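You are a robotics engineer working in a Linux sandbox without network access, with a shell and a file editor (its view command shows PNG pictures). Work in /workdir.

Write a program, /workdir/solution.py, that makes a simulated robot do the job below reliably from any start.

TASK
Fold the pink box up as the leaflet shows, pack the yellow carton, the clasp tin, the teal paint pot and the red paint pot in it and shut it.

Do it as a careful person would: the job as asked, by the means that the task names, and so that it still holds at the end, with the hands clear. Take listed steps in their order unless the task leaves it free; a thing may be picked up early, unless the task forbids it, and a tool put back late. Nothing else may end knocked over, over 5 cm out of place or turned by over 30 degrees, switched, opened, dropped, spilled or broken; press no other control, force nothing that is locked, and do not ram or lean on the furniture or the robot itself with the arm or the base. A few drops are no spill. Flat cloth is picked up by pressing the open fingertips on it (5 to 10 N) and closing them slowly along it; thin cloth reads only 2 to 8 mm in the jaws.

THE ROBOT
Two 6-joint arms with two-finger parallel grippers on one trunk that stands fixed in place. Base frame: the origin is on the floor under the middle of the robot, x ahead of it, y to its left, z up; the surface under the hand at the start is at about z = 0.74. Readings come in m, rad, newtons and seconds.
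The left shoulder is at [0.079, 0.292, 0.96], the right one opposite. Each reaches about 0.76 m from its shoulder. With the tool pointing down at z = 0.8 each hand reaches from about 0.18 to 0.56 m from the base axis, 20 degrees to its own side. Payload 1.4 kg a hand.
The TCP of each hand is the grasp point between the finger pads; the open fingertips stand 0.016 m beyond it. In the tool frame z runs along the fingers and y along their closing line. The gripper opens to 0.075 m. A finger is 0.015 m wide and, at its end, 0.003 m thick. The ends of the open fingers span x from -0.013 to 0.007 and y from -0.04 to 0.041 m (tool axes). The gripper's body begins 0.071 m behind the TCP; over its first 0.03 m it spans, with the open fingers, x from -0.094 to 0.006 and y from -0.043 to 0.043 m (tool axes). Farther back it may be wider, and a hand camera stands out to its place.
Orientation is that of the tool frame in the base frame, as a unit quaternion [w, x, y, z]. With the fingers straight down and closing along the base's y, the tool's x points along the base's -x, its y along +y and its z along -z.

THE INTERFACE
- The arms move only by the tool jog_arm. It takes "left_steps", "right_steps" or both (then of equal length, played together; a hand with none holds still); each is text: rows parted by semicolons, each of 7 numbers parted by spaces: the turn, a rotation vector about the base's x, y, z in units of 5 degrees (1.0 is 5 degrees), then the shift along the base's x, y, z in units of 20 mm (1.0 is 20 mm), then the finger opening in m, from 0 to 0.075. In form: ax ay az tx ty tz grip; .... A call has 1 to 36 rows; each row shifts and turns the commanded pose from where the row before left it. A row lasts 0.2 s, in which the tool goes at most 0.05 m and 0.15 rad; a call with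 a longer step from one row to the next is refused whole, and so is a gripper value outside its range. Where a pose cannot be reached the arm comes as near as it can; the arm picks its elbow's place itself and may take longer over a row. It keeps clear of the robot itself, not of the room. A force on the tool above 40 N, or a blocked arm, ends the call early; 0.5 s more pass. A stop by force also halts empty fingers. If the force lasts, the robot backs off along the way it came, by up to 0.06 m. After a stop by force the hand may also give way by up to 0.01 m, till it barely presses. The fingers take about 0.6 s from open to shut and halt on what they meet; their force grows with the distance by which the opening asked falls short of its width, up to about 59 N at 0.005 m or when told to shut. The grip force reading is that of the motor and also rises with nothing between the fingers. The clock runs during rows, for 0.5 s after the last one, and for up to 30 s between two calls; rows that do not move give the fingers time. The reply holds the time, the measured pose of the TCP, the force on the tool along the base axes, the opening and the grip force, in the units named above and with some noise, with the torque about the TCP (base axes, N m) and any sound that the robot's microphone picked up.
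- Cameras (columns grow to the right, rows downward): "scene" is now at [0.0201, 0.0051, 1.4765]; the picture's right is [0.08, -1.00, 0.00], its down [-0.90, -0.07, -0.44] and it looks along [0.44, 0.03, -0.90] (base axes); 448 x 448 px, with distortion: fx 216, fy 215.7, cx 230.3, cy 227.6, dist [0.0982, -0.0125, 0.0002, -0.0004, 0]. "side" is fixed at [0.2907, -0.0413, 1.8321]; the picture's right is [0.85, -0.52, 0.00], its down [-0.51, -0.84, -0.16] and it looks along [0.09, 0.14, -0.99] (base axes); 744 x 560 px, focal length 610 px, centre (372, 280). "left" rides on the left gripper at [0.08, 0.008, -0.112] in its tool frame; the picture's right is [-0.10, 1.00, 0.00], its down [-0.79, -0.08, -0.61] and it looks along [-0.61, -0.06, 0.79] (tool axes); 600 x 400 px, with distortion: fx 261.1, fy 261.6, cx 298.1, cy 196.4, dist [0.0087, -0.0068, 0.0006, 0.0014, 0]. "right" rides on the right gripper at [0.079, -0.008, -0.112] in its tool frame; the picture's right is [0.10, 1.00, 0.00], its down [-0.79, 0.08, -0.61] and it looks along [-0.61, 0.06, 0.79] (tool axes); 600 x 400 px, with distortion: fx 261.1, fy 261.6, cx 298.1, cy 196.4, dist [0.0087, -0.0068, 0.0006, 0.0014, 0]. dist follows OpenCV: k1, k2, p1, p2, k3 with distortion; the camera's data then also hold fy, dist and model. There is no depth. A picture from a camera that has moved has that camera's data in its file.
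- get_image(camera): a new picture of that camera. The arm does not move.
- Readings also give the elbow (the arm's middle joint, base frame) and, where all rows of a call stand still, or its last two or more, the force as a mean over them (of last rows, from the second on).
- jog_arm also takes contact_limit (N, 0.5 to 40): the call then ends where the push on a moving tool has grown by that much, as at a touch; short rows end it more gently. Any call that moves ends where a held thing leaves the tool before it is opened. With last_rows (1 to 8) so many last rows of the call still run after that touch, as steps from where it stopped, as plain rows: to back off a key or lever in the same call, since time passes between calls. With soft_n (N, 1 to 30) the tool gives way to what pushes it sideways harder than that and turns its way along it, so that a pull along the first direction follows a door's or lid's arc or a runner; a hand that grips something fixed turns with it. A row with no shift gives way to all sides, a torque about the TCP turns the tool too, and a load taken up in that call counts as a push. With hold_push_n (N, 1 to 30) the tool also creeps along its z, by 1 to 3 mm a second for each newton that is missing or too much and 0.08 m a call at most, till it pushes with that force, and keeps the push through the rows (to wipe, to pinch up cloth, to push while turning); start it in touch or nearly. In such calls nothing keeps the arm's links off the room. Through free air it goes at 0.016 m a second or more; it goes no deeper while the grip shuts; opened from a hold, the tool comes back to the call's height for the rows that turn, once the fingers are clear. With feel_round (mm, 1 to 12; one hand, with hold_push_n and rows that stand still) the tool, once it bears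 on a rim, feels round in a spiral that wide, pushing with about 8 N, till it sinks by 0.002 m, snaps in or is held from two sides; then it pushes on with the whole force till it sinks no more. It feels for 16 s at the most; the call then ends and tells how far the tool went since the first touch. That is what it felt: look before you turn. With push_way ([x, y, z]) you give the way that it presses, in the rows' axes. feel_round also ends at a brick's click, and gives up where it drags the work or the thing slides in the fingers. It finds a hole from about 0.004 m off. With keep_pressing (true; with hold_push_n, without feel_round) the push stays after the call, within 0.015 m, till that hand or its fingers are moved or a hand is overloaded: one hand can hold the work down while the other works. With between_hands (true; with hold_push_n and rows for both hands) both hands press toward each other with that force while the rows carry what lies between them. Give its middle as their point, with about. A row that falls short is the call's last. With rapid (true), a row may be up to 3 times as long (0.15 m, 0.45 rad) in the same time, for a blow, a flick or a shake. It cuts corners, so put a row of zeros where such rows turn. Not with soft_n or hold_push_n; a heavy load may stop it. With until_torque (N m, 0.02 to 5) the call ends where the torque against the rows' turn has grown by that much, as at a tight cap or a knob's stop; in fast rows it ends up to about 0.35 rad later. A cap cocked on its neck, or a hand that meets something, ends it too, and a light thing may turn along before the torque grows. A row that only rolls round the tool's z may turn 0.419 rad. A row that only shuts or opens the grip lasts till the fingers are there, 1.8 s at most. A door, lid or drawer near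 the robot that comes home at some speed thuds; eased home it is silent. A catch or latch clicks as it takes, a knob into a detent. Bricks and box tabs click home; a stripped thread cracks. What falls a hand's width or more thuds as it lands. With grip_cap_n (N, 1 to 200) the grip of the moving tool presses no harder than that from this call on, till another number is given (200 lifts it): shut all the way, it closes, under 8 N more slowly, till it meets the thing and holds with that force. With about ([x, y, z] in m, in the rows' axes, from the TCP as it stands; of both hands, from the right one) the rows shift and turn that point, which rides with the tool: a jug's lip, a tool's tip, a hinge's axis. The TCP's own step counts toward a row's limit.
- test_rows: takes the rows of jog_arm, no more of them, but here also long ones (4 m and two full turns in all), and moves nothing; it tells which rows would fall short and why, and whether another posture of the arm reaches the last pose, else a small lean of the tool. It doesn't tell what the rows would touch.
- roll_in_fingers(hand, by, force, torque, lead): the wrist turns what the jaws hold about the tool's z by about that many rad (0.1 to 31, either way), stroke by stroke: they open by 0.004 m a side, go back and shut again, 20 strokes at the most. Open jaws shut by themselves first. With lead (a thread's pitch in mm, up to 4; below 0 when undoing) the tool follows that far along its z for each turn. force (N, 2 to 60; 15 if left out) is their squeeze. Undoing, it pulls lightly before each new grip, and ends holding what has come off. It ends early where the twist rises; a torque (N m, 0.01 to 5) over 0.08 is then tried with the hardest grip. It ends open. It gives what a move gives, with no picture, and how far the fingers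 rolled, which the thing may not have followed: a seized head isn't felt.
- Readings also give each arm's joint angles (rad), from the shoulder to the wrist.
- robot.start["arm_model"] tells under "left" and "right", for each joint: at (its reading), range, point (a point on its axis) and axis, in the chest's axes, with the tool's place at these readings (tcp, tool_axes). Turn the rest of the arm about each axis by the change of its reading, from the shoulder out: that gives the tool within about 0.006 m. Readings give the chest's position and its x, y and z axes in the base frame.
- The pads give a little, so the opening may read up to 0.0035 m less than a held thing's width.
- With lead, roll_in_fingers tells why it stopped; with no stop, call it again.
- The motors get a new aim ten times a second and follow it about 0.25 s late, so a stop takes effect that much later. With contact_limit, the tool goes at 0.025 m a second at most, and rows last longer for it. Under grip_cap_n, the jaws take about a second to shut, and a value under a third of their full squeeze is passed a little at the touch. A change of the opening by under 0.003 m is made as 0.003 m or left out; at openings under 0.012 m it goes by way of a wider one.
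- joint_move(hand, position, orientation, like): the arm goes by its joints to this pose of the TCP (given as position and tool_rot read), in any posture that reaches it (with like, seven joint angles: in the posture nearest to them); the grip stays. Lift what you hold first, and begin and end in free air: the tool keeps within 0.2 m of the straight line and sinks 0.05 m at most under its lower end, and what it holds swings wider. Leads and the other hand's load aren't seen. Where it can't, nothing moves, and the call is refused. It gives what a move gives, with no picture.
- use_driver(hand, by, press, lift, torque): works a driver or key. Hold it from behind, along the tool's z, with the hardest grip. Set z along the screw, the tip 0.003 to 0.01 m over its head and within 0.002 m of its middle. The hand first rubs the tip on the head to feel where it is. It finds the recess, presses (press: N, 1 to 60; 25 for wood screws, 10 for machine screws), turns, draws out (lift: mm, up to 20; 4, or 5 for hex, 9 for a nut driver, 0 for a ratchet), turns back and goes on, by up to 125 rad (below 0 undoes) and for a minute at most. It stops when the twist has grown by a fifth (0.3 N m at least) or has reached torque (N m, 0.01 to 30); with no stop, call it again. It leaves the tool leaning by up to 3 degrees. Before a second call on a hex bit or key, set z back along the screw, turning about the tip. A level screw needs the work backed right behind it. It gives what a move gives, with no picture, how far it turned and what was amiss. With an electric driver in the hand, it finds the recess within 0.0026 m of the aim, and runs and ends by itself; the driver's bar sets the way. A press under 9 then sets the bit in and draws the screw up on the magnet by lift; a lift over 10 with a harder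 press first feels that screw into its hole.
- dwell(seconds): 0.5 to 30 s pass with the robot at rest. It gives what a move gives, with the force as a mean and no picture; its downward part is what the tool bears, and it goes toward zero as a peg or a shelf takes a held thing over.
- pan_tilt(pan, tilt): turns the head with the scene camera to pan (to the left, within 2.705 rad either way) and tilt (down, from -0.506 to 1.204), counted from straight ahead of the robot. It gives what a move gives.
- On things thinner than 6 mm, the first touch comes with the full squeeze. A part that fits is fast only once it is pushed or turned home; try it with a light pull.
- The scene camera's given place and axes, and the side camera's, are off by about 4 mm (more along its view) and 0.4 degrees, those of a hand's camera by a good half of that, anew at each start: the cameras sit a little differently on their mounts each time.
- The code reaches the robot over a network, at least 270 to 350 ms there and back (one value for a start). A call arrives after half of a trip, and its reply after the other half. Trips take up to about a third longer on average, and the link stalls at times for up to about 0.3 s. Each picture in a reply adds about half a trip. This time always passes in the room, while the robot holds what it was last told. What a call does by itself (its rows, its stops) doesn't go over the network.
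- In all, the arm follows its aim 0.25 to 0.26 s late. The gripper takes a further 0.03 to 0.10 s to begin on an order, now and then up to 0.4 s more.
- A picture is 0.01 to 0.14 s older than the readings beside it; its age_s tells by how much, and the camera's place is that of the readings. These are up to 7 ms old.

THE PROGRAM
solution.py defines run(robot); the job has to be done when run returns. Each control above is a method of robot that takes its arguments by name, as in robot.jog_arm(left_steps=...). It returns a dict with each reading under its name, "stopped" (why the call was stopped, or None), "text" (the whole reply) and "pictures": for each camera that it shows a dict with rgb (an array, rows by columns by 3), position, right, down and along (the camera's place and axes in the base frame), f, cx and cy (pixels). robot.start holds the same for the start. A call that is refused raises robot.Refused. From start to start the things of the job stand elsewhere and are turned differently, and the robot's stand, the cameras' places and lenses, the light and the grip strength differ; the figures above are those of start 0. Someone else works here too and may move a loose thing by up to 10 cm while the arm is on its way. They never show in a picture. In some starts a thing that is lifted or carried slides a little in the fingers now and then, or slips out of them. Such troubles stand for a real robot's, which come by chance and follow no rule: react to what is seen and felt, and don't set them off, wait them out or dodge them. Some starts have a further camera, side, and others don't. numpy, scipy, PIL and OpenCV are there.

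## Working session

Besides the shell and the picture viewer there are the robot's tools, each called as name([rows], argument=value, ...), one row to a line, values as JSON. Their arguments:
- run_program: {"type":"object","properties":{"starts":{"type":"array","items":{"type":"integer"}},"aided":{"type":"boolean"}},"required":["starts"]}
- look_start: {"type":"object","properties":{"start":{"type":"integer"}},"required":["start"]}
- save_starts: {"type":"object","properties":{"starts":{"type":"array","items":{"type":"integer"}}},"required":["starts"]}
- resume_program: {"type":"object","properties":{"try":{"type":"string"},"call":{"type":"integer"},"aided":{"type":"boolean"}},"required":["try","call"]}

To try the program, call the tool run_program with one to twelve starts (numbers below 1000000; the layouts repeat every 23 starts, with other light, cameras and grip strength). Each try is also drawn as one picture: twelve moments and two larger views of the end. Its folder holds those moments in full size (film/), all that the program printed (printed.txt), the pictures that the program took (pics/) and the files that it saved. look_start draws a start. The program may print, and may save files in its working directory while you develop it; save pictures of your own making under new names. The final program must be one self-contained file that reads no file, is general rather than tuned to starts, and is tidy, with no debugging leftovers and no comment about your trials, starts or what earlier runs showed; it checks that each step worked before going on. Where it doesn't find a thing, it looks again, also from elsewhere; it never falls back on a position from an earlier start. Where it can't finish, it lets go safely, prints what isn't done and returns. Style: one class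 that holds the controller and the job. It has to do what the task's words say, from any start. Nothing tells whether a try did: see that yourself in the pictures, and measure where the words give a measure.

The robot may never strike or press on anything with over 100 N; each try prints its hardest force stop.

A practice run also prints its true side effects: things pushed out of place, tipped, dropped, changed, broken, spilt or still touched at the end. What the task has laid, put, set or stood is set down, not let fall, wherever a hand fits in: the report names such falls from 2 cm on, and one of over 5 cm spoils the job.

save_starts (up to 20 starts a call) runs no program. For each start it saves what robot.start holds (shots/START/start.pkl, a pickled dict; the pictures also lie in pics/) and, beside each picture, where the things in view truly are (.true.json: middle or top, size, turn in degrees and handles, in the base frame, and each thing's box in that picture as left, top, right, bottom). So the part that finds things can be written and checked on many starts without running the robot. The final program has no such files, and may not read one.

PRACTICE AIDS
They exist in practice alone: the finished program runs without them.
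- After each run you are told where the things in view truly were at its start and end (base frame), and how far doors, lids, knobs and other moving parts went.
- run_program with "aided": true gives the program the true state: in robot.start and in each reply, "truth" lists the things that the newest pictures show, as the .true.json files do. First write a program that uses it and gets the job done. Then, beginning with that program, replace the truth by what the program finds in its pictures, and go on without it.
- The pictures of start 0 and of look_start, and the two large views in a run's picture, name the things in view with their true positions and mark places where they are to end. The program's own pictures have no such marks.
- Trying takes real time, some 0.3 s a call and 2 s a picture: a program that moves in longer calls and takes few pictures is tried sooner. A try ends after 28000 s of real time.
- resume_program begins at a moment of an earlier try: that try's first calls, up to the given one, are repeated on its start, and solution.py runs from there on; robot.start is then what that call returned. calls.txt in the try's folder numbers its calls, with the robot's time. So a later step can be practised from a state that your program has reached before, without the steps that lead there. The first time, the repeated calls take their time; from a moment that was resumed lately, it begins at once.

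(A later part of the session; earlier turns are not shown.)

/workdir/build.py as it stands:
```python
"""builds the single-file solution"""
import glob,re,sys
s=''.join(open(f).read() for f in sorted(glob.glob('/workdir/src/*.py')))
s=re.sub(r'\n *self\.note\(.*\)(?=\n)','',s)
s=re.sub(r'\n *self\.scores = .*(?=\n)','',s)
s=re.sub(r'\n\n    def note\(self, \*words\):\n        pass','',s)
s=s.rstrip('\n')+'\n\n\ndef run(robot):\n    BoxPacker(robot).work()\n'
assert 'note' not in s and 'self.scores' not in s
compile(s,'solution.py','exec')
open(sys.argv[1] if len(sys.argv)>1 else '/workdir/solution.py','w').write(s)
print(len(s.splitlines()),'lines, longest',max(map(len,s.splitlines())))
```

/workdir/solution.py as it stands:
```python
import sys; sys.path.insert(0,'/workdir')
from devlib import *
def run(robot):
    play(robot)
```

```bash
sed -n 1270,1780p /tmp/s.py
```

```text
        if self.error(backer) > 8:
            raise Stuck("something keeps the lid from coming down")
        self.press({hand: (self.spot(0, -45, 47.6), self.stance(hand, -back, 30, 10))}, 8)
        self.go(backer, self.shifted(backer, self.way(0, 8, 4)), self.shifted(backer, self.way(0, 20, 60)))
        self.let_go(hand)
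        self.folds.update(SHUT)

    # ------------------------------------------------------------------ the table

    @staticmethod
    def read_map(cells, points):
        index = np.round((points[..., :2] - MAP_LOW) / CELL).astype(int).clip(0, np.array(cells.shape) - 1)
        return cells[index[..., 0], index[..., 1]]

    @staticmethod
    def distance(mask):
        """For each cell of the map, how far it is from a mask."""
        return CELL * ndimage.distance_transform_edt(~mask)

    @staticmethod
    def cells():
        return np.stack(np.meshgrid(*map(np.arange, MAP_LOW, MAP_HIGH, (CELL, CELL)), indexing="ij"), -1)

    def covered(self, outlines):
        """The cells of the map that lie under these outlines."""
        return self.paint(self.cells().shape[:2], [(outline[:, :2] - MAP_LOW) / CELL for outline in outlines]) > 0

    def bare_table(self, picture):
        """The cells that are table with nothing on it but the blank and the things found so far."""
        _, colours = self.plan_view(picture, MAP_LOW, MAP_HIGH, CELL)
        logs = cv2.GaussianBlur(np.log(colours + 8), (0, 0), 0.8)
        bare = ((np.hypot(*np.gradient(logs, axis=(0, 1))).max(-1) < 0.025)
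                & (logs.mean(-1) > np.median(logs[50:120].mean(-1)) - 0.55))
        bare |= self.distance(self.footprint()) < 18
        for name, place in self.things.items():
            bare |= self.gap(name, place, self.cells()) < 34
        labels = ndimage.label(ndimage.binary_opening(bare, iterations=2))[0]
        return (labels > 0) & (np.bincount(labels.ravel())[labels] > 2500)

    def bridged(self, mask, gap):
        """A mask with its narrow gaps filled."""
        return self.distance(self.distance(mask) > gap / 2) > gap / 2

    def local(self, points):
        """u and v of points in the box's frame."""
        return np.moveaxis((points[..., :2] - self.place[:2]) @ about(EZ, self.place[2])[:2, :2], -1, 0)

    def inside(self, place):
        return (np.abs(self.local(place)) < (86, 70)).all()

    def ground(self, points):
        """The height of what a thing stands on at these points: the table, or the floor or lid, which it weighs down."""
        u, v = self.local(points)
        return CARD * ((np.abs(u) < 86) & (-70 < v) & (v < 250))

    def footprint(self):
        return self.covered(self.panels(self.place, self.folds))

    # ------------------------------------------------------------------ the things to pack

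    def likeness(self, picture, name, places, margin):
        """How clearly the picture shows a thing, by its edges and its colour, at each place (x, y, turn).

        Colours are compared at `margin` to either side of its top rim and of the near part of its foot.
        """
        thing, normals = THINGS[name], polar(np.arange(0, 360, 15)).T
        rim = normals * thing.width / 2
        if thing.length != thing.width:
            half = np.array([thing.length, thing.width]) / 2
            corners, runs, normals = self.sides(half * [(1, 1), (-1, 1), (-1, -1), (1, -1)])
            rim = np.concatenate([corners + part * runs for part in np.linspace(0.1, 0.9, 6)])
            normals = np.tile(normals, (6, 1))
        cos, sin = polar(places[:, 2:])[..., None]
        rim, normals = (cos * part + sin * part[:, ::-1] * (-1, 1) for part in (rim, normals))
        rim = rim + places[:, None, :2]
        near = ((picture["eye"][:2] - rim) * normals).sum(-1) > 0
        ground = np.broadcast_to(self.ground(places)[:, None], near.shape)

        def colours(out, z):
            points = np.dstack([rim + out * normals, ground + z])
            return np.log(self.sample(picture, self.project(picture, points)) + 8)

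        def edge(inside, outside):
            step = np.linalg.norm(inside - outside, axis=-1)
            return step / (step + 0.15) * (np.minimum(inside, outside).max(-1) > 2.2)

        top = colours(-margin, thing.height)
        edges = edge(top, colours(margin, thing.height)).mean(1) + 0.5 * (
            near * edge(colours(-margin, 0), colours(margin, 0))).sum(1) / near.sum(1).clip(1)
        contrast = top - colours(margin + 6, np.where(near, 0, thing.height))
        tint = (contrast @ np.transpose(thing.tints)).min(-1).clip(-1, 1).mean(1)
        white = np.log(np.percentile(picture["smooth"][::8, ::8].min(-1), 90) + 8)
        hue = (1.6 + 2 * (np.median(top.min(-1), 1) - white)).clip(0.2, 1) if thing.white else 1
        return edges / 1.5 * hue * tint.clip(thing.shape if "q" in picture else 0)

    def match(self, picture, name, middle, reach, finest, odds=None):
        """The place within reach of `middle` where a thing shows best, and how well.

        The search goes from coarse steps to `finest` and leaves out the places of the other things.
        """
        def grid(half, step, swing, yaw_step):
            return np.array(list(itertools.product(*(step * np.arange(-(h // step), h // step + 1) for h in half),
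                                                   np.arange(-swing, swing + 1, yaw_step) if oblong else [0])))

        oblong, step = THINGS[name].length != THINGS[name].width, 4.0
        places = flat(middle) + grid(np.broadcast_to(reach, 2), 1.5 * step, 80, 20)
        if odds is not None:
            places = places[self.read_map(odds, places) > 0.4]
        for other, place in self.things.items():
            if other != name:
                places = places[self.gap(other, place, places) > 10]
        while len(places):
            score = np.concatenate([self.likeness(picture, name, part, max(step, finest))
                                    for part in np.array_split(places, len(places) // 20000 + 1)])
            if odds is not None:
                score *= self.read_map(odds, places)
            best = np.argsort(-score)
            if step < 0.6:
                return places[best[0]], score[best[0]]
            step /= 2
            places = (places[best[:int(10 * step), None]] + grid((2 * step,) * 2, step, 4 * step, 2 * step)).reshape(-1, 3)
        return flat(middle), 0.0

    def odds(self, name):
        """How likely a thing is to be in each cell: on the table or in the box, and not where it was sought in vain."""
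        cells, radius = self.cells(), THINGS[name].width / 2
        odds = (ndimage.uniform_filter(self.table.astype(float), 50, mode="nearest") / 0.6).clip(0, 1)
        odds *= np.maximum(self.distance(self.footprint()), self.distance(self.ground(cells) == 0)) > radius - 4
        if self.last:
            odds *= (0.6 + self.distance(~self.table) / 30).clip(0, 1)
        for miss in self.misses[name]:
            odds[np.linalg.norm(cells - miss[:2], axis=-1) < 25] *= 0.7
        return odds

    def sighting(self, picture, name):
        """Where a picture from the head shows a thing, and how surely. Near its last place a faint showing will do."""
        odds = self.odds(name)
        found = [self.match(picture, name, (470, 0), (290, 520), 4.0, odds)]
        for reach, trust in ((12, 0.42), (40, 0.2), (110, 0.1)) if name in self.last else ():
            place, score = self.match(picture, name, self.last[name], reach, 4.0, odds)
            found.append((place, score + trust * self.read_map(odds, place) ** 2))
        return max(found, key=lambda found: found[1])

    def find_things(self, picture):
        """Finds the things that are not packed yet in a picture from the head; tells whether all showed."""
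        self.things = {name: self.in_box(slot) for name, slot in self.packed.items()}
        while len(self.things) < len(THINGS):
            found = {name: self.sighting(picture, name) for name in THINGS if name not in self.things}
            name = max(found, key=lambda name: found[name][1])
            if found[name][1] < 0.27:
                return False
            self.things[name] = found[name][0]
        return True

    def gripping(self, name, place, pitch, lift=0.0):
        """The aim that takes a thing at a place (x, y, heading of the hand's camera from it), or is `lift` higher."""
        thing, camera = THINGS[name], flat(polar(place[2]))
        axes = about(np.cross(EZ, camera), pitch) @ np.column_stack([camera, np.cross(camera, EZ), -EZ])
        height = self.ground(flat(place)) + max(15.5, thing.height - 11) + lift
        return Aim(flat(place, height) - axes @ PADS, axes, thing.width + 22.0, np.zeros(3))

    @staticmethod
    def gap(name, place, points):
        """How far points are from the outline of a thing, seen from above."""
        thing = THINGS[name]
        local = np.abs((points[..., :2] - place[:2]) @ about(EZ, place[2])[:2, :2])
        if thing.length == thing.width:
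            return np.linalg.norm(local, axis=-1) - thing.width / 2
        beyond = local - (thing.length / 2, thing.width / 2)
        return np.linalg.norm(beyond.clip(0), axis=-1) + beyond.max(-1).clip(None, 0)

    def raised_card(self):
        """Points on the edges of the box that stand above the table."""
        points = self.carried(self.frames(self.place, self.folds), *self.rims[:2])
        return points[points[:, 2] > 6]

    @staticmethod
    def over_card(points, card):
        """How far points stay over or beside raised card."""
        apart = points[:, None] - card
        return np.maximum(np.hypot(apart[..., 0], apart[..., 1]), apart[..., 2]).min(initial=99) - 4

    def clearance(self, hand, aim, card=np.zeros((0, 3)), but=None):
        """How far the gripper stays from the robot (truly and as read), from raised card and from all things but one."""
        corners = GRIPPER + (0, aim.grip / 2, FINGER_END)
        corners = np.vstack([corners, corners * (1, -1, 1)])
        tcp, axes, _ = self.forward(hand, self.joints(hand, aim))
        points = aim.tcp + corners @ aim.axes.T
        x, y, z = np.vstack([points, tcp + corners @ axes.T]).T
        gaps = [x - TRUNK_FRONT + 3 * (z - TRUNK_TOP).clip(0), np.hypot(x - 60, np.abs(y) - 300) - SHOULDER_RADIUS]
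        gaps += [np.maximum(self.gap(name, place, points), points[:, 2] - THINGS[name].height)
                 for name, place in self.things.items() if name != but]
        return min(np.concatenate(gaps).min(), self.over_card(points, card))

    def best_grasp(self, name, place, pitches):
        """The heading and pitch in which a thing at this place is taken most easily, and how easily (1: well).

        The card must not hide it from the hand's camera, and a grasp that was hindered before counts less.
        """
        thing, hand, card = THINGS[name], THINGS[name].hand, self.raised_card()
        home = np.degrees(np.arctan2(300 * SIDE[hand] - place[1], 60 - place[0]))
        top, grasps = flat(place, self.ground(place) + thing.height), []
        for heading in place[2] + np.arange(0, 360, 15 if thing.length == thing.width else 180):
            for pitch in pitches:
                low, high = (self.gripping(name, flat(place, heading), pitch, lift) for lift in (0, 55))
                sight = np.linspace(top, high.tcp + high.axes @ self.mount[hand][0], 30)
                room = min(self.clearance(hand, low, card, name), self.over_card(sight, card))
                ease = min(1, self.slack(hand, low) / 0.15, self.slack(hand, high) / 0.15, room / 15)
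                ease -= 0.5 * sum(np.linalg.norm(at[:2] - place[:2]) < 15 and abs(wrap(heading - at[2])) < 20
                                  and abs(pitch - tried) < 10 for at, tried in self.hindered)
                grasps.append((ease - abs(pitch - 22) / 200 - abs(wrap(heading - home)) / 900, wrap(heading), pitch, ease))
        return max(grasps)[1:]

    def seek_things(self):
        """Looks for the things from the head, and again with the head turned if one does not show."""
        if not any(self.find_things(self.overview(pan)) for pan in (0, -0.4, 0.4)):
            raise Stuck("not all of the things can be seen")

    def spy(self, name, hover):
        """Looks for a thing from an aim near its place; gives how far off that it is, or None if it does not show."""
        hand, expected = THINGS[name].hand, self.things[name]
        self.travel({hand: hover}, over=60 if np.linalg.norm(hover.tcp - self.aim[hand].tcp) < 40 else 125)
        self.settle(hand, within=1.5)
        picture = self.shoot(hand)
        place, score = max(self.match(picture, name, expected, 18, 1.3),
                           self.match(picture, name, expected, 80, 1.3, self.table * self.odds(name)),
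                           key=lambda found: found[1])
        moved = np.linalg.norm(place[:2] - expected[:2])
        if score < (0.35 if moved < 12 else 0.53):
            self.misses[name].append(expected)
            return None
        self.things[name] = self.last[name] = place
        return moved

    def grip(self, name, place, pitch):
        """Comes down on a thing and shuts the fingers on it; lets go again if they do not hold it."""
        hand, aim = THINGS[name].hand, self.gripping(name, place, pitch)
        if not self.go(hand, aim._replace(tcp=aim.tcp + 36 * EZ), aim, speed=80):
            self.hindered.append((place, pitch))
        elif self.go(hand, aim._replace(grip=0), grip_cap_n=18) and self.holds(name):
            self.things[name] = place
            return True
        elif self.opening(hand) < 10:
            self.misses[name].append(place)
        self.release(hand, aim.grip)
        return False

    def take(self, name, pitches):
        """Closes in on a thing till two looks agree, and grips it. Gives the pitch, or None if that failed."""
        thing, hand = THINGS[name], THINGS[name].hand
        self.park(OTHER[hand])
        for look in range(5):
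            heading, pitch, ease = self.best_grasp(name, self.things[name], pitches)
            grasp = flat(self.things[name], heading)
            try:
                moved = self.spy(name, self.viewpoint(hand, grasp, 240) if ease < 0
                                 else self.gripping(name, grasp, pitch, 45 if look else 60))
            except Stuck:
                self.hindered.append((grasp, pitch))
                raise
            if moved is None:
                break
            place = self.things[name]
            place[2] = heading + (wrap(place[2] - heading, 180) if thing.length != thing.width else 0)
            if look and moved < 3:
                if ease < 0:
                    self.draw_clear(name)
                elif self.grip(name, place, pitch):
                    return pitch
                break
        self.seek_things()
        return None

    def room(self, name, taken):
        """For each cell, how far a thing could reach out there on bare table, off the taken cells and the other things."""
        gaps = [self.gap(other, place, self.cells()) - 30 for other, place in self.things.items() if other != name]
        return np.min([self.distance(taken) - 22, self.distance(~self.table) - 12, *gaps], 0)

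    def draw_clear(self, name):
        """Draws a thing that cannot be gripped where it stands by its top, into the open and into better reach."""
        thing, hand, place = THINGS[name], THINGS[name].hand, self.things[name]
        top = flat(place, self.ground(place) + thing.height)
        goals = top + [flat(50 * polar(angle)) for angle in range(0, 360, 15)]
        short = (thing.length / 2 - self.read_map(self.room(name, self.footprint()), goals)).clip(0)
        goal = goals[np.argmin(np.linalg.norm(goals[:, :2] - (400, 250 * SIDE[hand]), axis=1) + 3 * short)]
        across_arm = unit(np.cross(EZ, top - (60, 300 * SIDE[hand], 0)))
        axes = self.stance(hand, across_arm, pitch=min(33, self.pitch_for(top)))
        self.press({hand: (top, axes)}, 7)
        self.go(hand, self.tip_at(goal, axes, force=3.5 * unit(goal - top) - 7 * EZ), speed=40)
        self.let_go(hand)
        self.last[name] = flat(goal, place[2])

    def holds(self, name):
        return abs(self.opening(THINGS[name].hand) + 1 - THINGS[name].width) < 4

    def bring(self, name, pitch, goal, beside=np.zeros(3)):
        """Carries the gripped thing low over what is in the way and down to its goal; tells whether it got there.

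        A thing that has slid in the fingers hangs lower, and comes to stand a little early.
        """
        hand, card = THINGS[name].hand, self.raised_card()
        tcp, axes = self.true_pose(hand)
        start = flat(tcp + axes @ PADS, np.degrees(np.arctan2(axes[1, 0], axes[0, 0])))
        base = np.array([60, 300 * SIDE[hand]])
        homes = [np.degrees(np.arctan2(*(base - place[:2])[::-1])) for place in (start, goal)]
        swing = wrap(homes[1] - homes[0]) + wrap(goal[2] - homes[1]) - wrap(start[2] - homes[0])
        parts = np.linspace(0, 1, 3 + int(np.linalg.norm(goal[:2] - start[:2]) / 25 + abs(swing) / 20))
        places = start + parts[:, None] * (*(goal + beside - start)[:2], swing)
        heights = [card[self.gap(name, place, card) < 35, 2].max(initial=22) + 21 for place in places]
        aims = [self.gripping(name, place, pitch, height - self.ground(place))._replace(grip=0)
                for place, height in zip(places, heights)]
        if not (self.go(hand, *aims, speed=140, laden=True) and self.holds(name)):
            return False
        self.settle(hand, within=1.2)
        down = self.gripping(name, goal, pitch)._replace(grip=0)
        aims = [down._replace(tcp=down.tcp + shift) for shift in (beside + 14 * EZ, 6 * EZ)]
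        if not (self.go(hand, *aims, speed=60, laden=True) and self.holds(name) and self.error(hand) < 9):
            return False
        if self.true_pose(hand)[0][2] < aims[-1].tcp[2] + 2.5:
            self.settle(hand, within=1.5)
            self.go(hand, down, speed=40)
        return True

    def put(self, name, pitch, goal, beside=np.zeros(3)):
        """Sets the gripped thing down at its goal, or else where it came from; tells whether it got to its goal.

        A thing that has slipped out of the fingers is sought under the hand first.
        """
        thing = THINGS[name]
        done = self.bring(name, pitch, goal, beside)
        if not done and self.holds(name):
            self.bring(name, pitch, self.things[name])
        self.things[name] = self.last[name] = goal if done else flat(self.tip(thing.hand), goal[2])
        self.release(thing.hand, thing.width + 9)
        if not done:
            self.seek_things()
        return done

    def stations(self):
        return [np.add(station.place, (0, self.lane, 0)) for station in STATIONS.values()]

    def swept(self):
        """The cells that the box and the hands beside it pass over during the whole job."""
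        strokes = [self.place]
        while len(strokes) < 8:
            strokes.append(self.next_stroke(strokes[-1]))
        outlines = []
        for start, end in zip(strokes, strokes[1:]):
            for part in np.linspace(0, 1, 7):
                outlines += self.panels(self.on_stroke(start, end, part), {})
        places = self.stations()
        for start, end, station in zip([places[0], *places], places, STATIONS.values()):
            outlines += [panel for place in np.linspace(start, end, 13) for panel in self.panels(place, station.folds)]
            left, right, near, far = station.room
            outlines.append(flat(end) + np.array([(left, near, 0), (right, near, 0), (right, far, 0), (left, far, 0)])
                            @ about(EZ, end[2]).T)
        return self.covered(outlines)

    def choose_lane(self):
        """Puts the work in the middle of the free stretch of the table, as far as both hands reach there."""
        free = self.table[55:105].all(0)
        labels = ndimage.label(free)[0]
        widest = np.flatnonzero(labels == np.bincount(labels[free]).argmax())
        self.lane = float(np.clip(MAP_LOW[1] + CELL * widest.mean() + 30, -35, 40))

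    def spare_place(self, name, pitch, swept):
        """The nearest place off the box's way, on bare table, from which a thing is easy to take again."""
        thing, cells, room = THINGS[name], self.cells(), self.room(name, swept)
        reach = np.linalg.norm(cells - (60, 300 * SIDE[thing.hand]), axis=-1)
        cost = (np.linalg.norm(cells - self.things[name][:2], axis=-1) + 3 * (reach - 480).clip(0)
                + 3 * (290 - reach).clip(0) + 1e3 * (SIDE[thing.hand] * (cells[..., 1] - self.lane) < 0)
                + 8 * (thing.length / 2 + 10 - room).clip(0))
        cost[room < thing.width / 2] = np.inf
        for index in np.argsort(cost[::3, ::3], axis=None)[:300]:
            place = flat(cells[::3, ::3].reshape(-1, 2)[index], 0)
            heading, _, ease = self.best_grasp(name, place, (pitch,))
            if ease > 0.5 and self.best_grasp(name, place, PACKING_PITCHES)[2] > 0.7:
                return flat(place, heading)
        raise Stuck(f"there is no room to put the {name} aside")

    def put_aside(self, name, swept):
        pitch = self.take(name, ALL_PITCHES)
        if pitch is not None:
            self.put(name, pitch, self.spare_place(name, pitch, swept))

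    def clear_the_way(self):
        """Puts those things aside that the box or the hands would meet."""
        swept = self.swept()
        for _ in range(12):
            in_way = [name for name, place in self.things.items() if self.gap(name, place, self.cells()[swept]).min() < 12]
            if not in_way:
                return
            self.put_aside(min(in_way, key=lambda name: (THINGS[name].hand, -THINGS[name].length)), swept)
        raise Stuck("the table could not be cleared for the box")

    def in_box(self, slot):
        """The place and heading in the world that belong to a place and heading in the box."""
        return flat(self.spot(*slot[:2]), self.place[2] + slot[2])

    def pack(self, name):
        """Sets a thing in its place in the box. One that has fallen into the box out of the hand's reach stays there."""
        thing = THINGS[name]
        for _ in range(8):
            self.look(0, 0)
            place = self.things[name]
            if self.best_grasp(name, place, PACKING_PITCHES)[2] >= 0.4:
                pitch = self.take(name, PACKING_PITCHES)
                if pitch is not None and self.put(name, pitch, self.in_box(thing.slot), self.way(thing.beside, 0)):
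                    self.packed[name] = thing.slot
                    return
            elif self.inside(place):
                self.packed[name] = (*self.local(place), place[2] - self.place[2])
                return
            else:
                self.put_aside(name, self.footprint())
        raise Stuck(f"the {name} could not be put into the box")

    # ------------------------------------------------------------------ the job

    def survey(self):
        """Finds the blank and the things, and calibrates the hands on the blank."""
        for pan in 0, -0.3, 0.3:
            if self.find_box(self.overview(pan)) and self.calibrate():
                break
        else:
            raise Stuck("the blank cannot be seen")
        picture = self.overview()
        self.table = self.bare_table(picture)
        if not self.find_things(picture):
            self.seek_things()
        self.last = dict(self.things)
        self.table = self.bridged(self.bare_table(picture), 36)
        self.choose_lane()

    def showing(self, picture):
        """How clearly a picture shows each packed thing at its place in the box."""
        return {name: self.match(picture, name, self.in_box(slot), 13, 1.3)[1] for name, slot in self.packed.items()}

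    def pack_all(self):
        """Packs the things; those that then do not show in the box from either of two places are sought again."""
        for _ in range(3):
            self.seek_things()
            for name in THINGS:
                if name not in self.packed:
                    self.pack(name)
            missing = list(THINGS)
            for v in 30, -30:
                scores = self.showing(self.look(0, v))
                missing = [name for name in missing if scores[name] < THINGS[name].faint]
                if not missing:
                    return
            for name in missing:
                self.misses[name].append(self.in_box(self.packed.pop(name)))
        raise Stuck("the things would not stay in the box")

    def is_shut(self):
        """Looks whether the lid lies level and hides the things."""
        picture = self.look(0, 0, "back wall", "lid", guesses=(SHUT, AJAR))
        return self.folds["back wall"] + self.folds["lid"] > 170 and np.mean(list(self.showing(picture).values())) < 0.45

    def close(self):
        """Shuts the lid; it stays down by itself only with its flap inside the front wall."""
        if self.folds["back wall"] > 30 and self.is_shut():
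            return
        self.folds.update(AJAR)
        self.swing_lid("right")
        self.tuck_flap("left")
        if not self.is_shut():
            raise Stuck("the lid did not stay shut")

    def steps(self):
        return {"finding the blank and the things": self.survey, "clearing the way": self.clear_the_way,
                "laying the blank straight": self.lay_blank, "raising the side walls": self.fold_sides,
                "turning the ears in": self.fold_ears, "making the front wall": self.fold_front,
                "folding the wings": self.fold_wings, "folding the flap": self.fold_flap,
                "packing the things": self.pack_all, "shutting the lid": self.close}

    def withdraw(self):
        """Lets go of everything and takes the hands out of the way."""
        for hand in SIDE:
            with suppress(Stuck, self.robot.Refused):
                self.sync(hand)
                self.release(hand, min(75.0, self.opening(hand) + 20))
        for hand in SIDE:
            with suppress(Stuck, self.robot.Refused):
                self.park(hand)

    def attempt(self, step):
        """Does a step, and begins it afresh if it gets stuck; tells whether it was done."""
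        for _ in range(3):
            try:
                step()
                return True
            except (Stuck, self.robot.Refused, ValueError) as trouble:
                print("Trouble:", trouble)
                self.withdraw()
        return False

    def work(self):
        left = list(itertools.dropwhile(lambda step: self.attempt(step[1]), self.steps().items()))
        self.withdraw()
        print("Not done: " + ", ".join(name for name, _ in left) if left else "The box is folded, packed and shut.")


def run(robot):
    BoxPacker(robot).work()
```

```bash
cd /workdir; python build.py; cp solution.py fallback_098.py; cp -r src old/src_098
```

```text
1775 lines, longest 125
```

run_program(starts=[165,166,167,168,169,170,171,172,173,174,175,176])

```text
start 165: the program ran to its end; ended at 1055 s after 542 calls; force stops 0; side effects: none; picture: runs/098_start165/film.png
truly, at the start (base frame, m): pink box middle [0.548, 0.127, 0.741], turned 77.0 degrees; yellow carton middle [0.392, -0.309, 0.753], turned 87.0 degrees; pink box inside top [0.546, 0.127, 0.743], turned 77.0 degrees; clasp tin middle [0.321, -0.142, 0.751], turned -121.0 degrees; teal paint pot middle [0.286, 0.299, 0.756], turned 28.0 degrees; red paint pot middle [0.439, -0.088, 0.756], turned 172.0 degrees; pink box lid flap middle [0.287, 0.186, 0.741], turned to 0.0 degrees (shut 90.0, open 0.0); pink box lid middle [0.369, 0.167, 0.741], turned to 0.0 degrees (shut 90.0, open 0.0); pink box left lid wing middle [0.345, 0.071, 0.741], turned to 0.0 degrees (shut 90.0, open 0.0); pink box left back ear middle [0.433, 0.041, 0.741], turned to 0.0 degrees (shut 90.0, open 0.0); pink box right lid wing middle [0.388, 0.264, 0.741], turned to 0.0 degrees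 (shut 90.0, open 0.0); pink box back wall middle [0.456, 0.148, 0.741], turned to -0.0 degrees (shut 90.0, open 0.0); pink box left side middle [0.524, 0.02, 0.741], turned to 0.0 degrees (shut 90.0, open 0.0); pink box right back ear middle [0.48, 0.254, 0.741], turned to 0.0 degrees (shut 90.0, open 0.0); green clay dish middle [0.29, 0.426, 0.751], turned -90.0 degrees; stepped side panel middle [0.5, 0.432, 0.854], turned -90.0 degrees
truly, at the end (base frame, m): pink box middle [0.404, 0.066, 0.741], turned -179.0 degrees; yellow carton middle [0.377, 0.045, 0.756], turned 1.0 degrees; pink box inside top [0.404, 0.064, 0.743], turned -179.0 degrees; clasp tin middle [0.448, 0.046, 0.754], turned -166.0 degrees; teal paint pot middle [0.435, 0.095, 0.759], turned -121.0 degrees; red paint pot middle [0.372, 0.095, 0.759], turned 134.0 degrees; pink box right front ear middle [0.345, 0.134, 0.764], turned to 89.6 degrees (shut 90.0, open 0.0); pink box wall top middle [0.403, 0.134, 0.787], turned to 80.4 degrees (shut 90.0, open 0.0); green clay dish middle [0.29, 0.426, 0.751], turned -90.0 degrees; pink box front wall middle [0.403, 0.138, 0.764], turned to 89.4 degrees (shut 90.0, open 0.0); pink box inner wall middle [0.403, 0.13, 0.765], turned to 98.6 degrees (shut 90.0, open 0.0); pink box lid flap middle [0.403, 0.127, 0.762], turned to 87.2 degrees (shut 90.0, open 0.0); pink box right side middle [0.317, 0.065, 0.764], turned to 89.5 degrees (shut 90.0, open 0.0); pink box right lid wing middle [0.324, 0.062, 0.766], turned to 99.4 degrees (shut 90.0, open 0.0); price tag middle [0.375, 0.47, 0.765], turned -90.0 degrees; stepped side panel middle [0.5, 0.432, 0.854], turned -90.0 degrees
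truly, parts that move: pink box lid flap turns from 90 (shut) to 0 (open) degrees: 0 at the start, 0 to 118.7 on the way, 87.2 at the end; pink box lid turns from 90 (shut) to 0 (open) degrees: 0 at the start, -0.8 to 93 on the way, 93 at the end; pink box left lid wing turns from 90 (shut) to 0 (open) degrees: 0 at the start, -0.1 to 172 on the way, 100.3 at the end; pink box left back ear turns from 90 (shut) to 0 (open) degrees: 0 at the start, -36.6 to 164.1 on the way, 89.6 at the end; pink box right lid wing turns from 90 (shut) to 0 (open) degrees: 0 at the start, 0 to 172 on the way, 99.4 at the end; pink box back wall turns from 90 (shut) to 0 (open) degrees: -0 at the start, -0.1 to 90.6 on the way, 89.9 at the end; pink box left side turns from 90 (shut) to 0 (open) degrees: 0 at the start, -0.2 to 149 on the way, 90.4 at the end; pink box right back ear turns from 90 (shut) to 0 (open) degrees: 0 at the start, -24.5 to 166.8 on the way, 89.5 at the end
The box is folded, packed and shut.

start 166: the program ran to its end; ended at 995 s after 513 calls; force stops 1, the hardest at 40 N; side effects: none; picture: runs/098_start166/film.png
truly, at the start (base frame, m): pink box middle [0.464, 0.082, 0.741], turned -109.0 degrees; yellow carton middle [0.5, -0.147, 0.753], turned -98.0 degrees; pink box inside top [0.466, 0.081, 0.743], turned -109.0 degrees; clasp tin middle [0.609, -0.164, 0.751], turned -147.0 degrees; teal paint pot middle [0.469, 0.329, 0.756], turned 139.0 degrees; red paint pot middle [0.483, 0.265, 0.756], turned 140.0 degrees; green clay dish middle [0.34, 0.476, 0.751], turned -90.0 degrees; pink clay dish middle [0.34, 0.564, 0.751], turned -90.0 degrees; price tag middle [0.425, 0.52, 0.765], turned -90.0 degrees;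 folded t-shirt middle [0.45, -0.513, 0.771], turned -89.0 degrees; card holder middle [0.425, 0.52, 0.747], turned -90.0 degrees; folded t-shirt middle [0.441, -0.51, 0.75], turned -91.0 degrees; green cat key ring middle [0.33, 0.687, 0.773], turned -90.0 degrees; blue bear key ring middle [0.39, 0.687, 0.773], turned -90.0 degrees; stepped side panel middle [0.55, 0.482, 0.854], turned -90.0 degrees; stepped side panel middle [0.55, 0.558, 0.854], turned -90.0 degrees
truly, at the end (base frame, m): pink box middle [0.4, 0.113, 0.741], turned -180.0 degrees; yellow carton middle [0.374, 0.095, 0.756], turned -180.0 degrees; pink box inside top [0.4, 0.111, 0.743], turned -180.0 degrees; clasp tin middle [0.446, 0.094, 0.754], turned -163.0 degrees; teal paint pot middle [0.436, 0.142, 0.759], turned 50.0 degrees; red paint pot middle [0.371, 0.143, 0.759], turned 35.0 degrees; pink box right front ear middle [0.342, 0.181, 0.764], turned to 89.6 degrees (shut 90.0, open 0.0); pink box wall top middle [0.4, 0.181, 0.787], turned to 81.3 degrees (shut 90.0, open 0.0); pink box right side middle [0.314, 0.112, 0.764], turned to 89.4 degrees (shut 90.0, open 0.0); pink box front wall middle [0.4, 0.184, 0.764], turned to 89.4 degrees (shut 90.0, open 0.0); pink box right lid wing middle [0.321, 0.109, 0.767], turned to 99.9 degrees (shut 90.0, open 0.0); pink box inner wall middle [0.4, 0.177, 0.765], turned to 97.6 degrees (shut 90.0, open 0.0); pink box lid flap middle [0.4, 0.173, 0.763], turned to 87.0 degrees (shut 90.0, open 0.0); pink box lid middle [0.4, 0.107, 0.784], turned to 93.0 degrees (shut 90.0, open 0.0); pink box left front ear middle [0.458, 0.181, 0.764], turned to 89.6 degrees (shut 90.0, open 0.0); green clay dish middle [0.34, 0.476, 0.751], turned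 -90.0 degrees
truly, parts that move: pink box inner wall turns from 90 (shut) to 0 (open) degrees: 0 at the start, 0 to 107.7 on the way, 97.6 at the end; pink box left front ear turns from 90 (shut) to 0 (open) degrees: -0 at the start, -17.1 to 151.2 on the way, 89.6 at the end; pink box wall top turns from 90 (shut) to 0 (open) degrees: -0 at the start, -0 to 98.7 on the way, 81.3 at the end; pink box front wall turns from 90 (shut) to 0 (open) degrees: -0 at the start, -0 to 90.7 on the way, 89.4 at the end; pink box left side turns from 90 (shut) to 0 (open) degrees: 0 at the start, -0.1 to 142.6 on the way, 90 at the end; pink box right front ear turns from 90 (shut) to 0 (open) degrees: -0 at the start, -53.8 to 154.7 on the way, 89.6 at the end; pink box back wall turns from 90 (shut) to 0 (open) degrees: -0 at the start, -0 to 90.5 on the way, 89.1 at the end; pink box left back ear turns from 90 (shut) to 0 (open) degrees: 0 at the start, -17 to 165.5 on the way, 89.5 at the end
Trouble: an arm was stopped on its way
The box is folded, packed and shut.

start 167: the program ran to its end; ended at 1642 s after 722 calls; force stops 0; side effects: none; picture: runs/098_start167/film.png
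truly, at the start (base frame, m): pink box middle [0.42, -0.022, 0.741], turned -106.0 degrees; yellow carton middle [0.284, -0.298, 0.753], turned -34.0 degrees; pink box inside top [0.422, -0.023, 0.743], turned -106.0 degrees; clasp tin middle [0.523, -0.281, 0.751], turned -56.0 degrees; teal paint pot middle [0.553, 0.125, 0.756], turned 108.0 degrees; red paint pot middle [0.29, 0.164, 0.756], turned -164.0 degrees; pink box inner wall middle [0.281, 0.018, 0.741], turned to 0.0 degrees (shut 90.0, open 0.0); pink box wall top middle [0.305, 0.011, 0.741], turned to -0.0 degrees (shut 90.0, open 0.0); pink box right side middle [0.39, -0.127, 0.741], turned to 0.0 degrees (shut 90.0, open 0.0); pink box front wall middle [0.33, 0.004, 0.741], turned to -0.0 degrees (shut 90.0, open 0.0); pink box left front ear middle [0.358, 0.11, 0.741], turned to -0.0 degrees (shut 90.0, open 0.0); pink box right front ear middle [0.297, -0.1, 0.741], turned to -0.0 degrees (shut 90.0, open 0.0); pink box right back ear middle [0.48, -0.153, 0.741], turned to 0.0 degrees (shut 90.0, open 0.0); pink box left side middle [0.451, 0.083, 0.741], turned to 0.0 degrees (shut 90.0, open 0.0); pink box back wall middle [0.511, -0.048, 0.741], turned to -0.0 degrees (shut 90.0, open 0.0); pink box right lid wing middle [0.572, -0.169, 0.741], turned to 0.0 degrees (shut 90.0, open 0.0)
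truly, at the end (base frame, m): pink box middle [0.409, -0.013, 0.741], turned -178.0 degrees; yellow carton middle [0.359, -0.268, 0.753], turned 1.0 degrees; pink box inside top [0.409, -0.015, 0.743], turned -178.0 degrees; clasp tin middle [0.538, -0.32, 0.751], turned -56.0 degrees; teal paint pot middle [0.456, 0.232, 0.756], turned 108.0 degrees; red paint pot middle [0.29, 0.164, 0.756], turned -164.0 degrees; pink box right lid wing middle [0.336, -0.197, 0.779], turned to 100.0 degrees (shut 90.0, open 0.0); green clay dish middle [0.29, 0.326, 0.751], turned -90.0 degrees; pink box lid flap middle [0.418, -0.276, 0.781], turned to 17.4 degrees (shut 90.0, open 0.0); price tag middle [0.375, 0.37, 0.765], turned -90.0 degrees; pink clay dish middle [0.29, 0.414, 0.751], turned -90.0 degrees; card holder middle [0.375, 0.37, 0.747], turned -90.0 degrees; pink box lid middle [0.415, -0.194, 0.762], turned to -2.6 degrees (shut 90.0, open 0.0); stepped side panel middle [0.5, 0.332, 0.854], turned -90.0 degrees; pink box right back ear middle [0.35, -0.085, 0.764], turned to 86.6 degrees (shut 90.0, open 0.0); stepped side panel middle [0.5, 0.408, 0.854], turned -90.0 degrees
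truly, parts that move: pink box inner wall turns from 90 (shut) to 0 (open) degrees: 0 at the start, 0 to 107.8 on the way, 97.6 at the end; pink box wall top turns from 90 (shut) to 0 (open) degrees: -0 at the start, -0 to 98.3 on the way, 81.4 at the end; pink box right side turns from 90 (shut) to 0 (open) degrees: 0 at the start, 0 to 147.4 on the way, 88.7 at the end; pink box front wall turns from 90 (shut) to 0 (open) degrees: -0 at the start, -0 to 90.7 on the way, 89.4 at the end; pink box left front ear turns from 90 (shut) to 0 (open) degrees: -0 at the start, -25.2 to 147.7 on the way, 89.6 at the end; pink box right front ear turns from 90 (shut) to 0 (open) degrees: -0 at the start, -30.2 to 154.7 on the way, 89.6 at the end; pink box right back ear turns from 90 (shut) to 0 (open) degrees: 0 at the start, -30.2 to 165.1 on the way, 86.6 at the end; pink box left side turns from 90 (shut) to 0 (open) degrees: 0 at the start, -0.1 to 145.6 on the way, 90 at the end
Trouble: the yellow carton could not be put into the box
Trouble: the yellow carton could not be put into the box
Trouble: the yellow carton could not be put into the box
Not done: packing the things, shutting the lid

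start 168: the program ran to its end; ended at 973 s after 504 calls; force stops 0; side effects: none; picture: runs/098_start168/film.png
truly, at the start (base frame, m): pink box middle [0.454, 0.056, 0.741], turned -90.0 degrees; yellow carton middle [0.575, -0.137, 0.753], turned 44.0 degrees; pink box inside top [0.456, 0.056, 0.743], turned -90.0 degrees; clasp tin middle [0.394, -0.148, 0.751], turned 115.0 degrees; teal paint pot middle [0.393, 0.245, 0.756], turned 75.0 degrees; red paint pot middle [0.547, 0.218, 0.756], turned -141.0 degrees; pink box right front ear middle [0.356, -0.052, 0.741], turned to -0.0 degrees (shut 90.0, open 0.0); pink box right side middle [0.453, -0.053, 0.741], turned to 0.0 degrees (shut 90.0, open 0.0); pink box inner wall middle [0.308, 0.057, 0.741], turned to -0.0 degrees (shut 90.0, open 0.0); pink box wall top middle [0.334, 0.057, 0.741], turned to -0.0 degrees (shut 90.0, open 0.0); pink box front wall middle [0.36, 0.057, 0.741], turned to -0.0 degrees (shut 90.0, open 0.0); green clay dish middle [0.39, 0.476, 0.751], turned -90.0 degrees; pink clay dish middle [0.39, 0.564, 0.751], turned -90.0 degrees; pink box right back ear middle [0.547, -0.053, 0.741], turned to 0.0 degrees (shut 90.0, open 0.0); price tag middle [0.475, 0.52, 0.765], turned -90.0 degrees; green cat key ring middle [0.38, 0.687, 0.773], turned -90.0 degrees
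truly, at the end (base frame, m): pink box middle [0.399, 0.105, 0.741], turned 180.0 degrees; yellow carton middle [0.37, 0.086, 0.756], turned 0.0 degrees; pink box inside top [0.399, 0.103, 0.743], turned 180.0 degrees; clasp tin middle [0.443, 0.086, 0.754], turned 83.0 degrees; teal paint pot middle [0.434, 0.136, 0.759], turned -1.0 degrees; red paint pot middle [0.37, 0.133, 0.759], turned 143.0 degrees; pink box wall top middle [0.4, 0.174, 0.787], turned to 80.7 degrees (shut 90.0, open 0.0); pink box right side middle [0.313, 0.105, 0.764], turned to 89.6 degrees (shut 90.0, open 0.0); pink box front wall middle [0.4, 0.177, 0.764], turned to 89.4 degrees (shut 90.0, open 0.0); pink box right lid wing middle [0.32, 0.1, 0.767], turned to 99.7 degrees (shut 90.0, open 0.0); pink box inner wall middle [0.399, 0.17, 0.765], turned to 98.3 degrees (shut 90.0, open 0.0); pink box lid flap middle [0.399, 0.165, 0.762], turned to 84.4 degrees (shut 90.0, open 0.0); pink box lid middle [0.399, 0.098, 0.783], turned to 95.2 degrees (shut 90.0, open 0.0); pink box left front ear middle [0.457, 0.173, 0.764], turned to 89.6 degrees (shut 90.0, open 0.0); pink box right back ear middle [0.338, 0.037, 0.764], turned to 89.7 degrees (shut 90.0, open 0.0); green clay dish middle [0.39, 0.476, 0.751], turned -90.0 degrees
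truly, parts that move: pink box right front ear turns from 90 (shut) to 0 (open) degrees: -0 at the start, -34 to 150.6 on the way, 89.6 at the end; pink box right side turns from 90 (shut) to 0 (open) degrees: 0 at the start, -0.1 to 148.4 on the way, 89.6 at the end; pink box inner wall turns from 90 (shut) to 0 (open) degrees: -0 at the start, -0 to 110.3 on the way, 98.3 at the end; pink box wall top turns from 90 (shut) to 0 (open) degrees: -0 at the start, -0 to 98.5 on the way, 80.7 at the end; pink box front wall turns from 90 (shut) to 0 (open) degrees: -0 at the start, -0.2 to 90.8 on the way, 89.4 at the end; pink box right back ear turns from 90 (shut) to 0 (open) degrees: 0 at the start, -34 to 161.1 on the way, 89.7 at the end; pink box left front ear turns from 90 (shut) to 0 (open) degrees: -0 at the start, -23.5 to 151.9 on the way, 89.6 at the end; pink box left side turns from 90 (shut) to 0 (open) degrees: 0 at the start, 0 to 144.8 on the way, 90 at the end
The box is folded, packed and shut.

start 169: the program ran to its end; ended at 974 s after 523 calls; force stops 1, the hardest at 41 N; side effects: none; picture: runs/098_start169/film.png
truly, at the start (base frame, m): pink box middle [0.367, -0.072, 0.741], turned -124.0 degrees; yellow carton middle [0.317, -0.326, 0.753], turned 88.0 degrees; pink box inside top [0.368, -0.073, 0.743], turned -124.0 degrees; clasp tin middle [0.401, -0.284, 0.751], turned -143.0 degrees; teal paint pot middle [0.264, 0.167, 0.756], turned 110.0 degrees; red paint pot middle [0.439, 0.219, 0.756], turned -175.0 degrees; pink box left front ear middle [0.348, 0.072, 0.741], turned to -0.0 degrees (shut 90.0, open 0.0); pink box right back ear middle [0.383, -0.215, 0.741], turned to 0.0 degrees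 (shut 90.0, open 0.0); pink box right side middle [0.305, -0.163, 0.741], turned to 0.0 degrees (shut 90.0, open 0.0); pink box wall top middle [0.267, -0.005, 0.741], turned to -0.0 degrees (shut 90.0, open 0.0); pink box inner wall middle [0.246, 0.01, 0.741], turned to 0.0 degrees (shut 90.0, open 0.0); pink box front wall middle [0.289, -0.019, 0.741], turned to -0.0 degrees (shut 90.0, open 0.0); pink box left side middle [0.428, 0.018, 0.741], turned to 0.0 degrees (shut 90.0, open 0.0); pink box right lid wing middle [0.465, -0.259, 0.741], turned to 0.0 degrees (shut 90.0, open 0.0); pink box right front ear middle [0.225, -0.108, 0.741], turned to -0.0 degrees (shut 90.0, open 0.0); pink box back wall middle [0.445, -0.125, 0.741], turned to -0.0 degrees (shut 90.0, open 0.0)
truly, at the end (base frame, m): pink box middle [0.353, -0.042, 0.742], turned -108.0 degrees; yellow carton middle [0.317, -0.326, 0.753], turned 88.0 degrees; pink box inside top [0.355, -0.042, 0.743], turned -108.0 degrees; clasp tin middle [0.407, -0.427, 0.751], turned -158.0 degrees; teal paint pot middle [0.264, 0.167, 0.756], turned 110.0 degrees; red paint pot middle [0.439, 0.219, 0.756], turned -175.0 degrees; green clay dish middle [0.24, 0.326, 0.751], turned -90.0 degrees; stepped side panel middle [0.45, 0.332, 0.854], turned -90.0 degrees; price tag middle [0.325, 0.37, 0.765], turned -90.0 degrees; card holder middle [0.325, 0.37, 0.747], turned -90.0 degrees; stepped side panel middle [0.45, 0.408, 0.854], turned -90.0 degrees; pink clay dish middle [0.24, 0.414, 0.751], turned -90.0 degrees; pink box right side middle [0.322, -0.14, 0.758], turned to 42.8 degrees (shut 90.0, open 0.0); pink box right front ear middle [0.229, -0.112, 0.756], turned to -4.7 degrees (shut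 90.0, open 0.0); pink box right back ear middle [0.411, -0.169, 0.756], turned to -5.0 degrees (shut 90.0, open 0.0); pink box left front ear middle [0.303, 0.047, 0.773], turned to 77.8 degrees (shut 90.0, open 0.0)
truly, parts that move: pink box left front ear turns from 90 (shut) to 0 (open) degrees: -0 at the start, -8.8 to 149.8 on the way, 77.8 at the end; pink box right back ear turns from 90 (shut) to 0 (open) degrees: 0 at the start, -56.3 to 0.8 on the way, -5 at the end; pink box right side turns from 90 (shut) to 0 (open) degrees: 0 at the start, 0 to 154.3 on the way, 42.8 at the end; pink box wall top turns from 90 (shut) to 0 (open) degrees: -0 at the start, -0 to -0 on the way, -0 at the end; pink box inner wall turns from 90 (shut) to 0 (open) degrees: 0 at the start, 0 to 0 on the way, -0 at the end; pink box front wall turns from 90 (shut) to 0 (open) degrees: -0 at the start, -0 to 2.9 on the way, 0.3 at the end; pink box left side turns from 90 (shut) to 0 (open) degrees: 0 at the start, 0 to 139.7 on the way, 68.4 at the end; pink box right lid wing turns from 90 (shut) to 0 (open) degrees: 0 at the start, -0.1 to 1.5 on the way, 0.9 at the end
Trouble: the ears would not stay folded
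Trouble: the ears would not stay folded
Trouble: the ears would not stay folded
Not done: turning the ears in, making the front wall, folding the wings, folding the flap, packing the things, shutting the lid

start 170: the program ran to its end; ended at 957 s after 512 calls; force stops 0; side effects: none; picture: runs/098_start170/film.png
truly, at the start (base frame, m): pink box middle [0.443, -0.021, 0.741], turned -63.0 degrees; yellow carton middle [0.352, -0.284, 0.753], turned 135.0 degrees; pink box inside top [0.444, -0.021, 0.743], turned -63.0 degrees; clasp tin middle [0.562, -0.253, 0.751], turned 146.0 degrees; teal paint pot middle [0.478, 0.301, 0.756], turned -1.0 degrees; red paint pot middle [0.339, 0.13, 0.756], turned 87.0 degrees; pink box left front ear middle [0.307, 0.031, 0.741], turned to -0.0 degrees (shut 90.0, open 0.0); pink box left side middle [0.393, 0.076, 0.741], turned to 0.0 degrees (shut 90.0, open 0.0); pink box left back ear middle [0.476, 0.118, 0.741], turned to 0.0 degrees (shut 90.0, open 0.0); pink box front wall middle [0.359, -0.064, 0.741], turned to -0.0 degrees (shut 90.0, open 0.0); pink box wall top middle [0.336, -0.076, 0.741], turned to -0.0 degrees (shut 90.0, open 0.0); pink box inner wall middle [0.313, -0.088, 0.741], turned to 0.0 degrees (shut 90.0, open 0.0); pink box back wall middle [0.526, 0.022, 0.741], turned to -0.0 degrees (shut 90.0, open 0.0); folded t-shirt middle [0.45, -0.613, 0.771], turned -89.0 degrees; folded t-shirt middle [0.441, -0.61, 0.75], turned -91.0 degrees; pink box left lid wing middle [0.563, 0.152, 0.741], turned to 0.0 degrees (shut 90.0, open 0.0)
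truly, at the end (base frame, m): pink box middle [0.4, 0.041, 0.741], turned -180.0 degrees; yellow carton middle [0.374, 0.023, 0.756], turned -180.0 degrees; pink box inside top [0.4, 0.039, 0.743], turned -180.0 degrees; clasp tin middle [0.446, 0.022, 0.754], turned 147.0 degrees; teal paint pot middle [0.43, 0.075, 0.759], turned -91.0 degrees; red paint pot middle [0.367, 0.07, 0.759], turned 58.0 degrees; green clay dish middle [0.34, 0.376, 0.751], turned -90.0 degrees; pink box right front ear middle [0.341, 0.109, 0.764], turned to 89.6 degrees (shut 90.0, open 0.0); pink box wall top middle [0.399, 0.109, 0.787], turned to 78.9 degrees (shut 90.0, open 0.0); pink clay dish middle [0.34, 0.464, 0.751], turned -90.0 degrees; price tag middle [0.425, 0.42, 0.765], turned -90.0 degrees; pink box front wall middle [0.399, 0.112, 0.764], turned to 89.5 degrees (shut 90.0, open 0.0); pink box inner wall middle [0.399, 0.105, 0.766], turned to 100.0 degrees (shut 90.0, open 0.0); pink box lid flap middle [0.399, 0.101, 0.765], turned to 85.5 degrees (shut 90.0, open 0.0); card holder middle [0.425, 0.42, 0.747], turned -90.0 degrees; pink box right side middle [0.313, 0.04, 0.764], turned to 89.5 degrees (shut 90.0, open 0.0)
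truly, parts that move: pink box left front ear turns from 90 (shut) to 0 (open) degrees: -0 at the start, -21.1 to 151.1 on the way, 89.6 at the end; pink box left side turns from 90 (shut) to 0 (open) degrees: 0 at the start, 0 to 144.4 on the way, 89.7 at the end; pink box left back ear turns from 90 (shut) to 0 (open) degrees: 0 at the start, -21.1 to 165.4 on the way, 89.4 at the end; pink box front wall turns from 90 (shut) to 0 (open) degrees: -0 at the start, -0 to 90.7 on the way, 89.5 at the end; pink box wall top turns from 90 (shut) to 0 (open) degrees: -0 at the start, -0 to 80.3 on the way, 78.9 at the end; pink box inner wall turns from 90 (shut) to 0 (open) degrees: 0 at the start, 0 to 111.7 on the way, 100 at the end; pink box back wall turns from 90 (shut) to 0 (open) degrees: -0 at the start, -0 to 90.5 on the way, 87.3 at the end; pink box left lid wing turns from 90 (shut) to 0 (open) degrees: 0 at the start, -0.1 to 172 on the way, 99.7 at the end
The box is folded, packed and shut.

start 171: the program ran to its end; ended at 1015 s after 515 calls; force stops 0; side effects: none; picture: runs/098_start171/film.png
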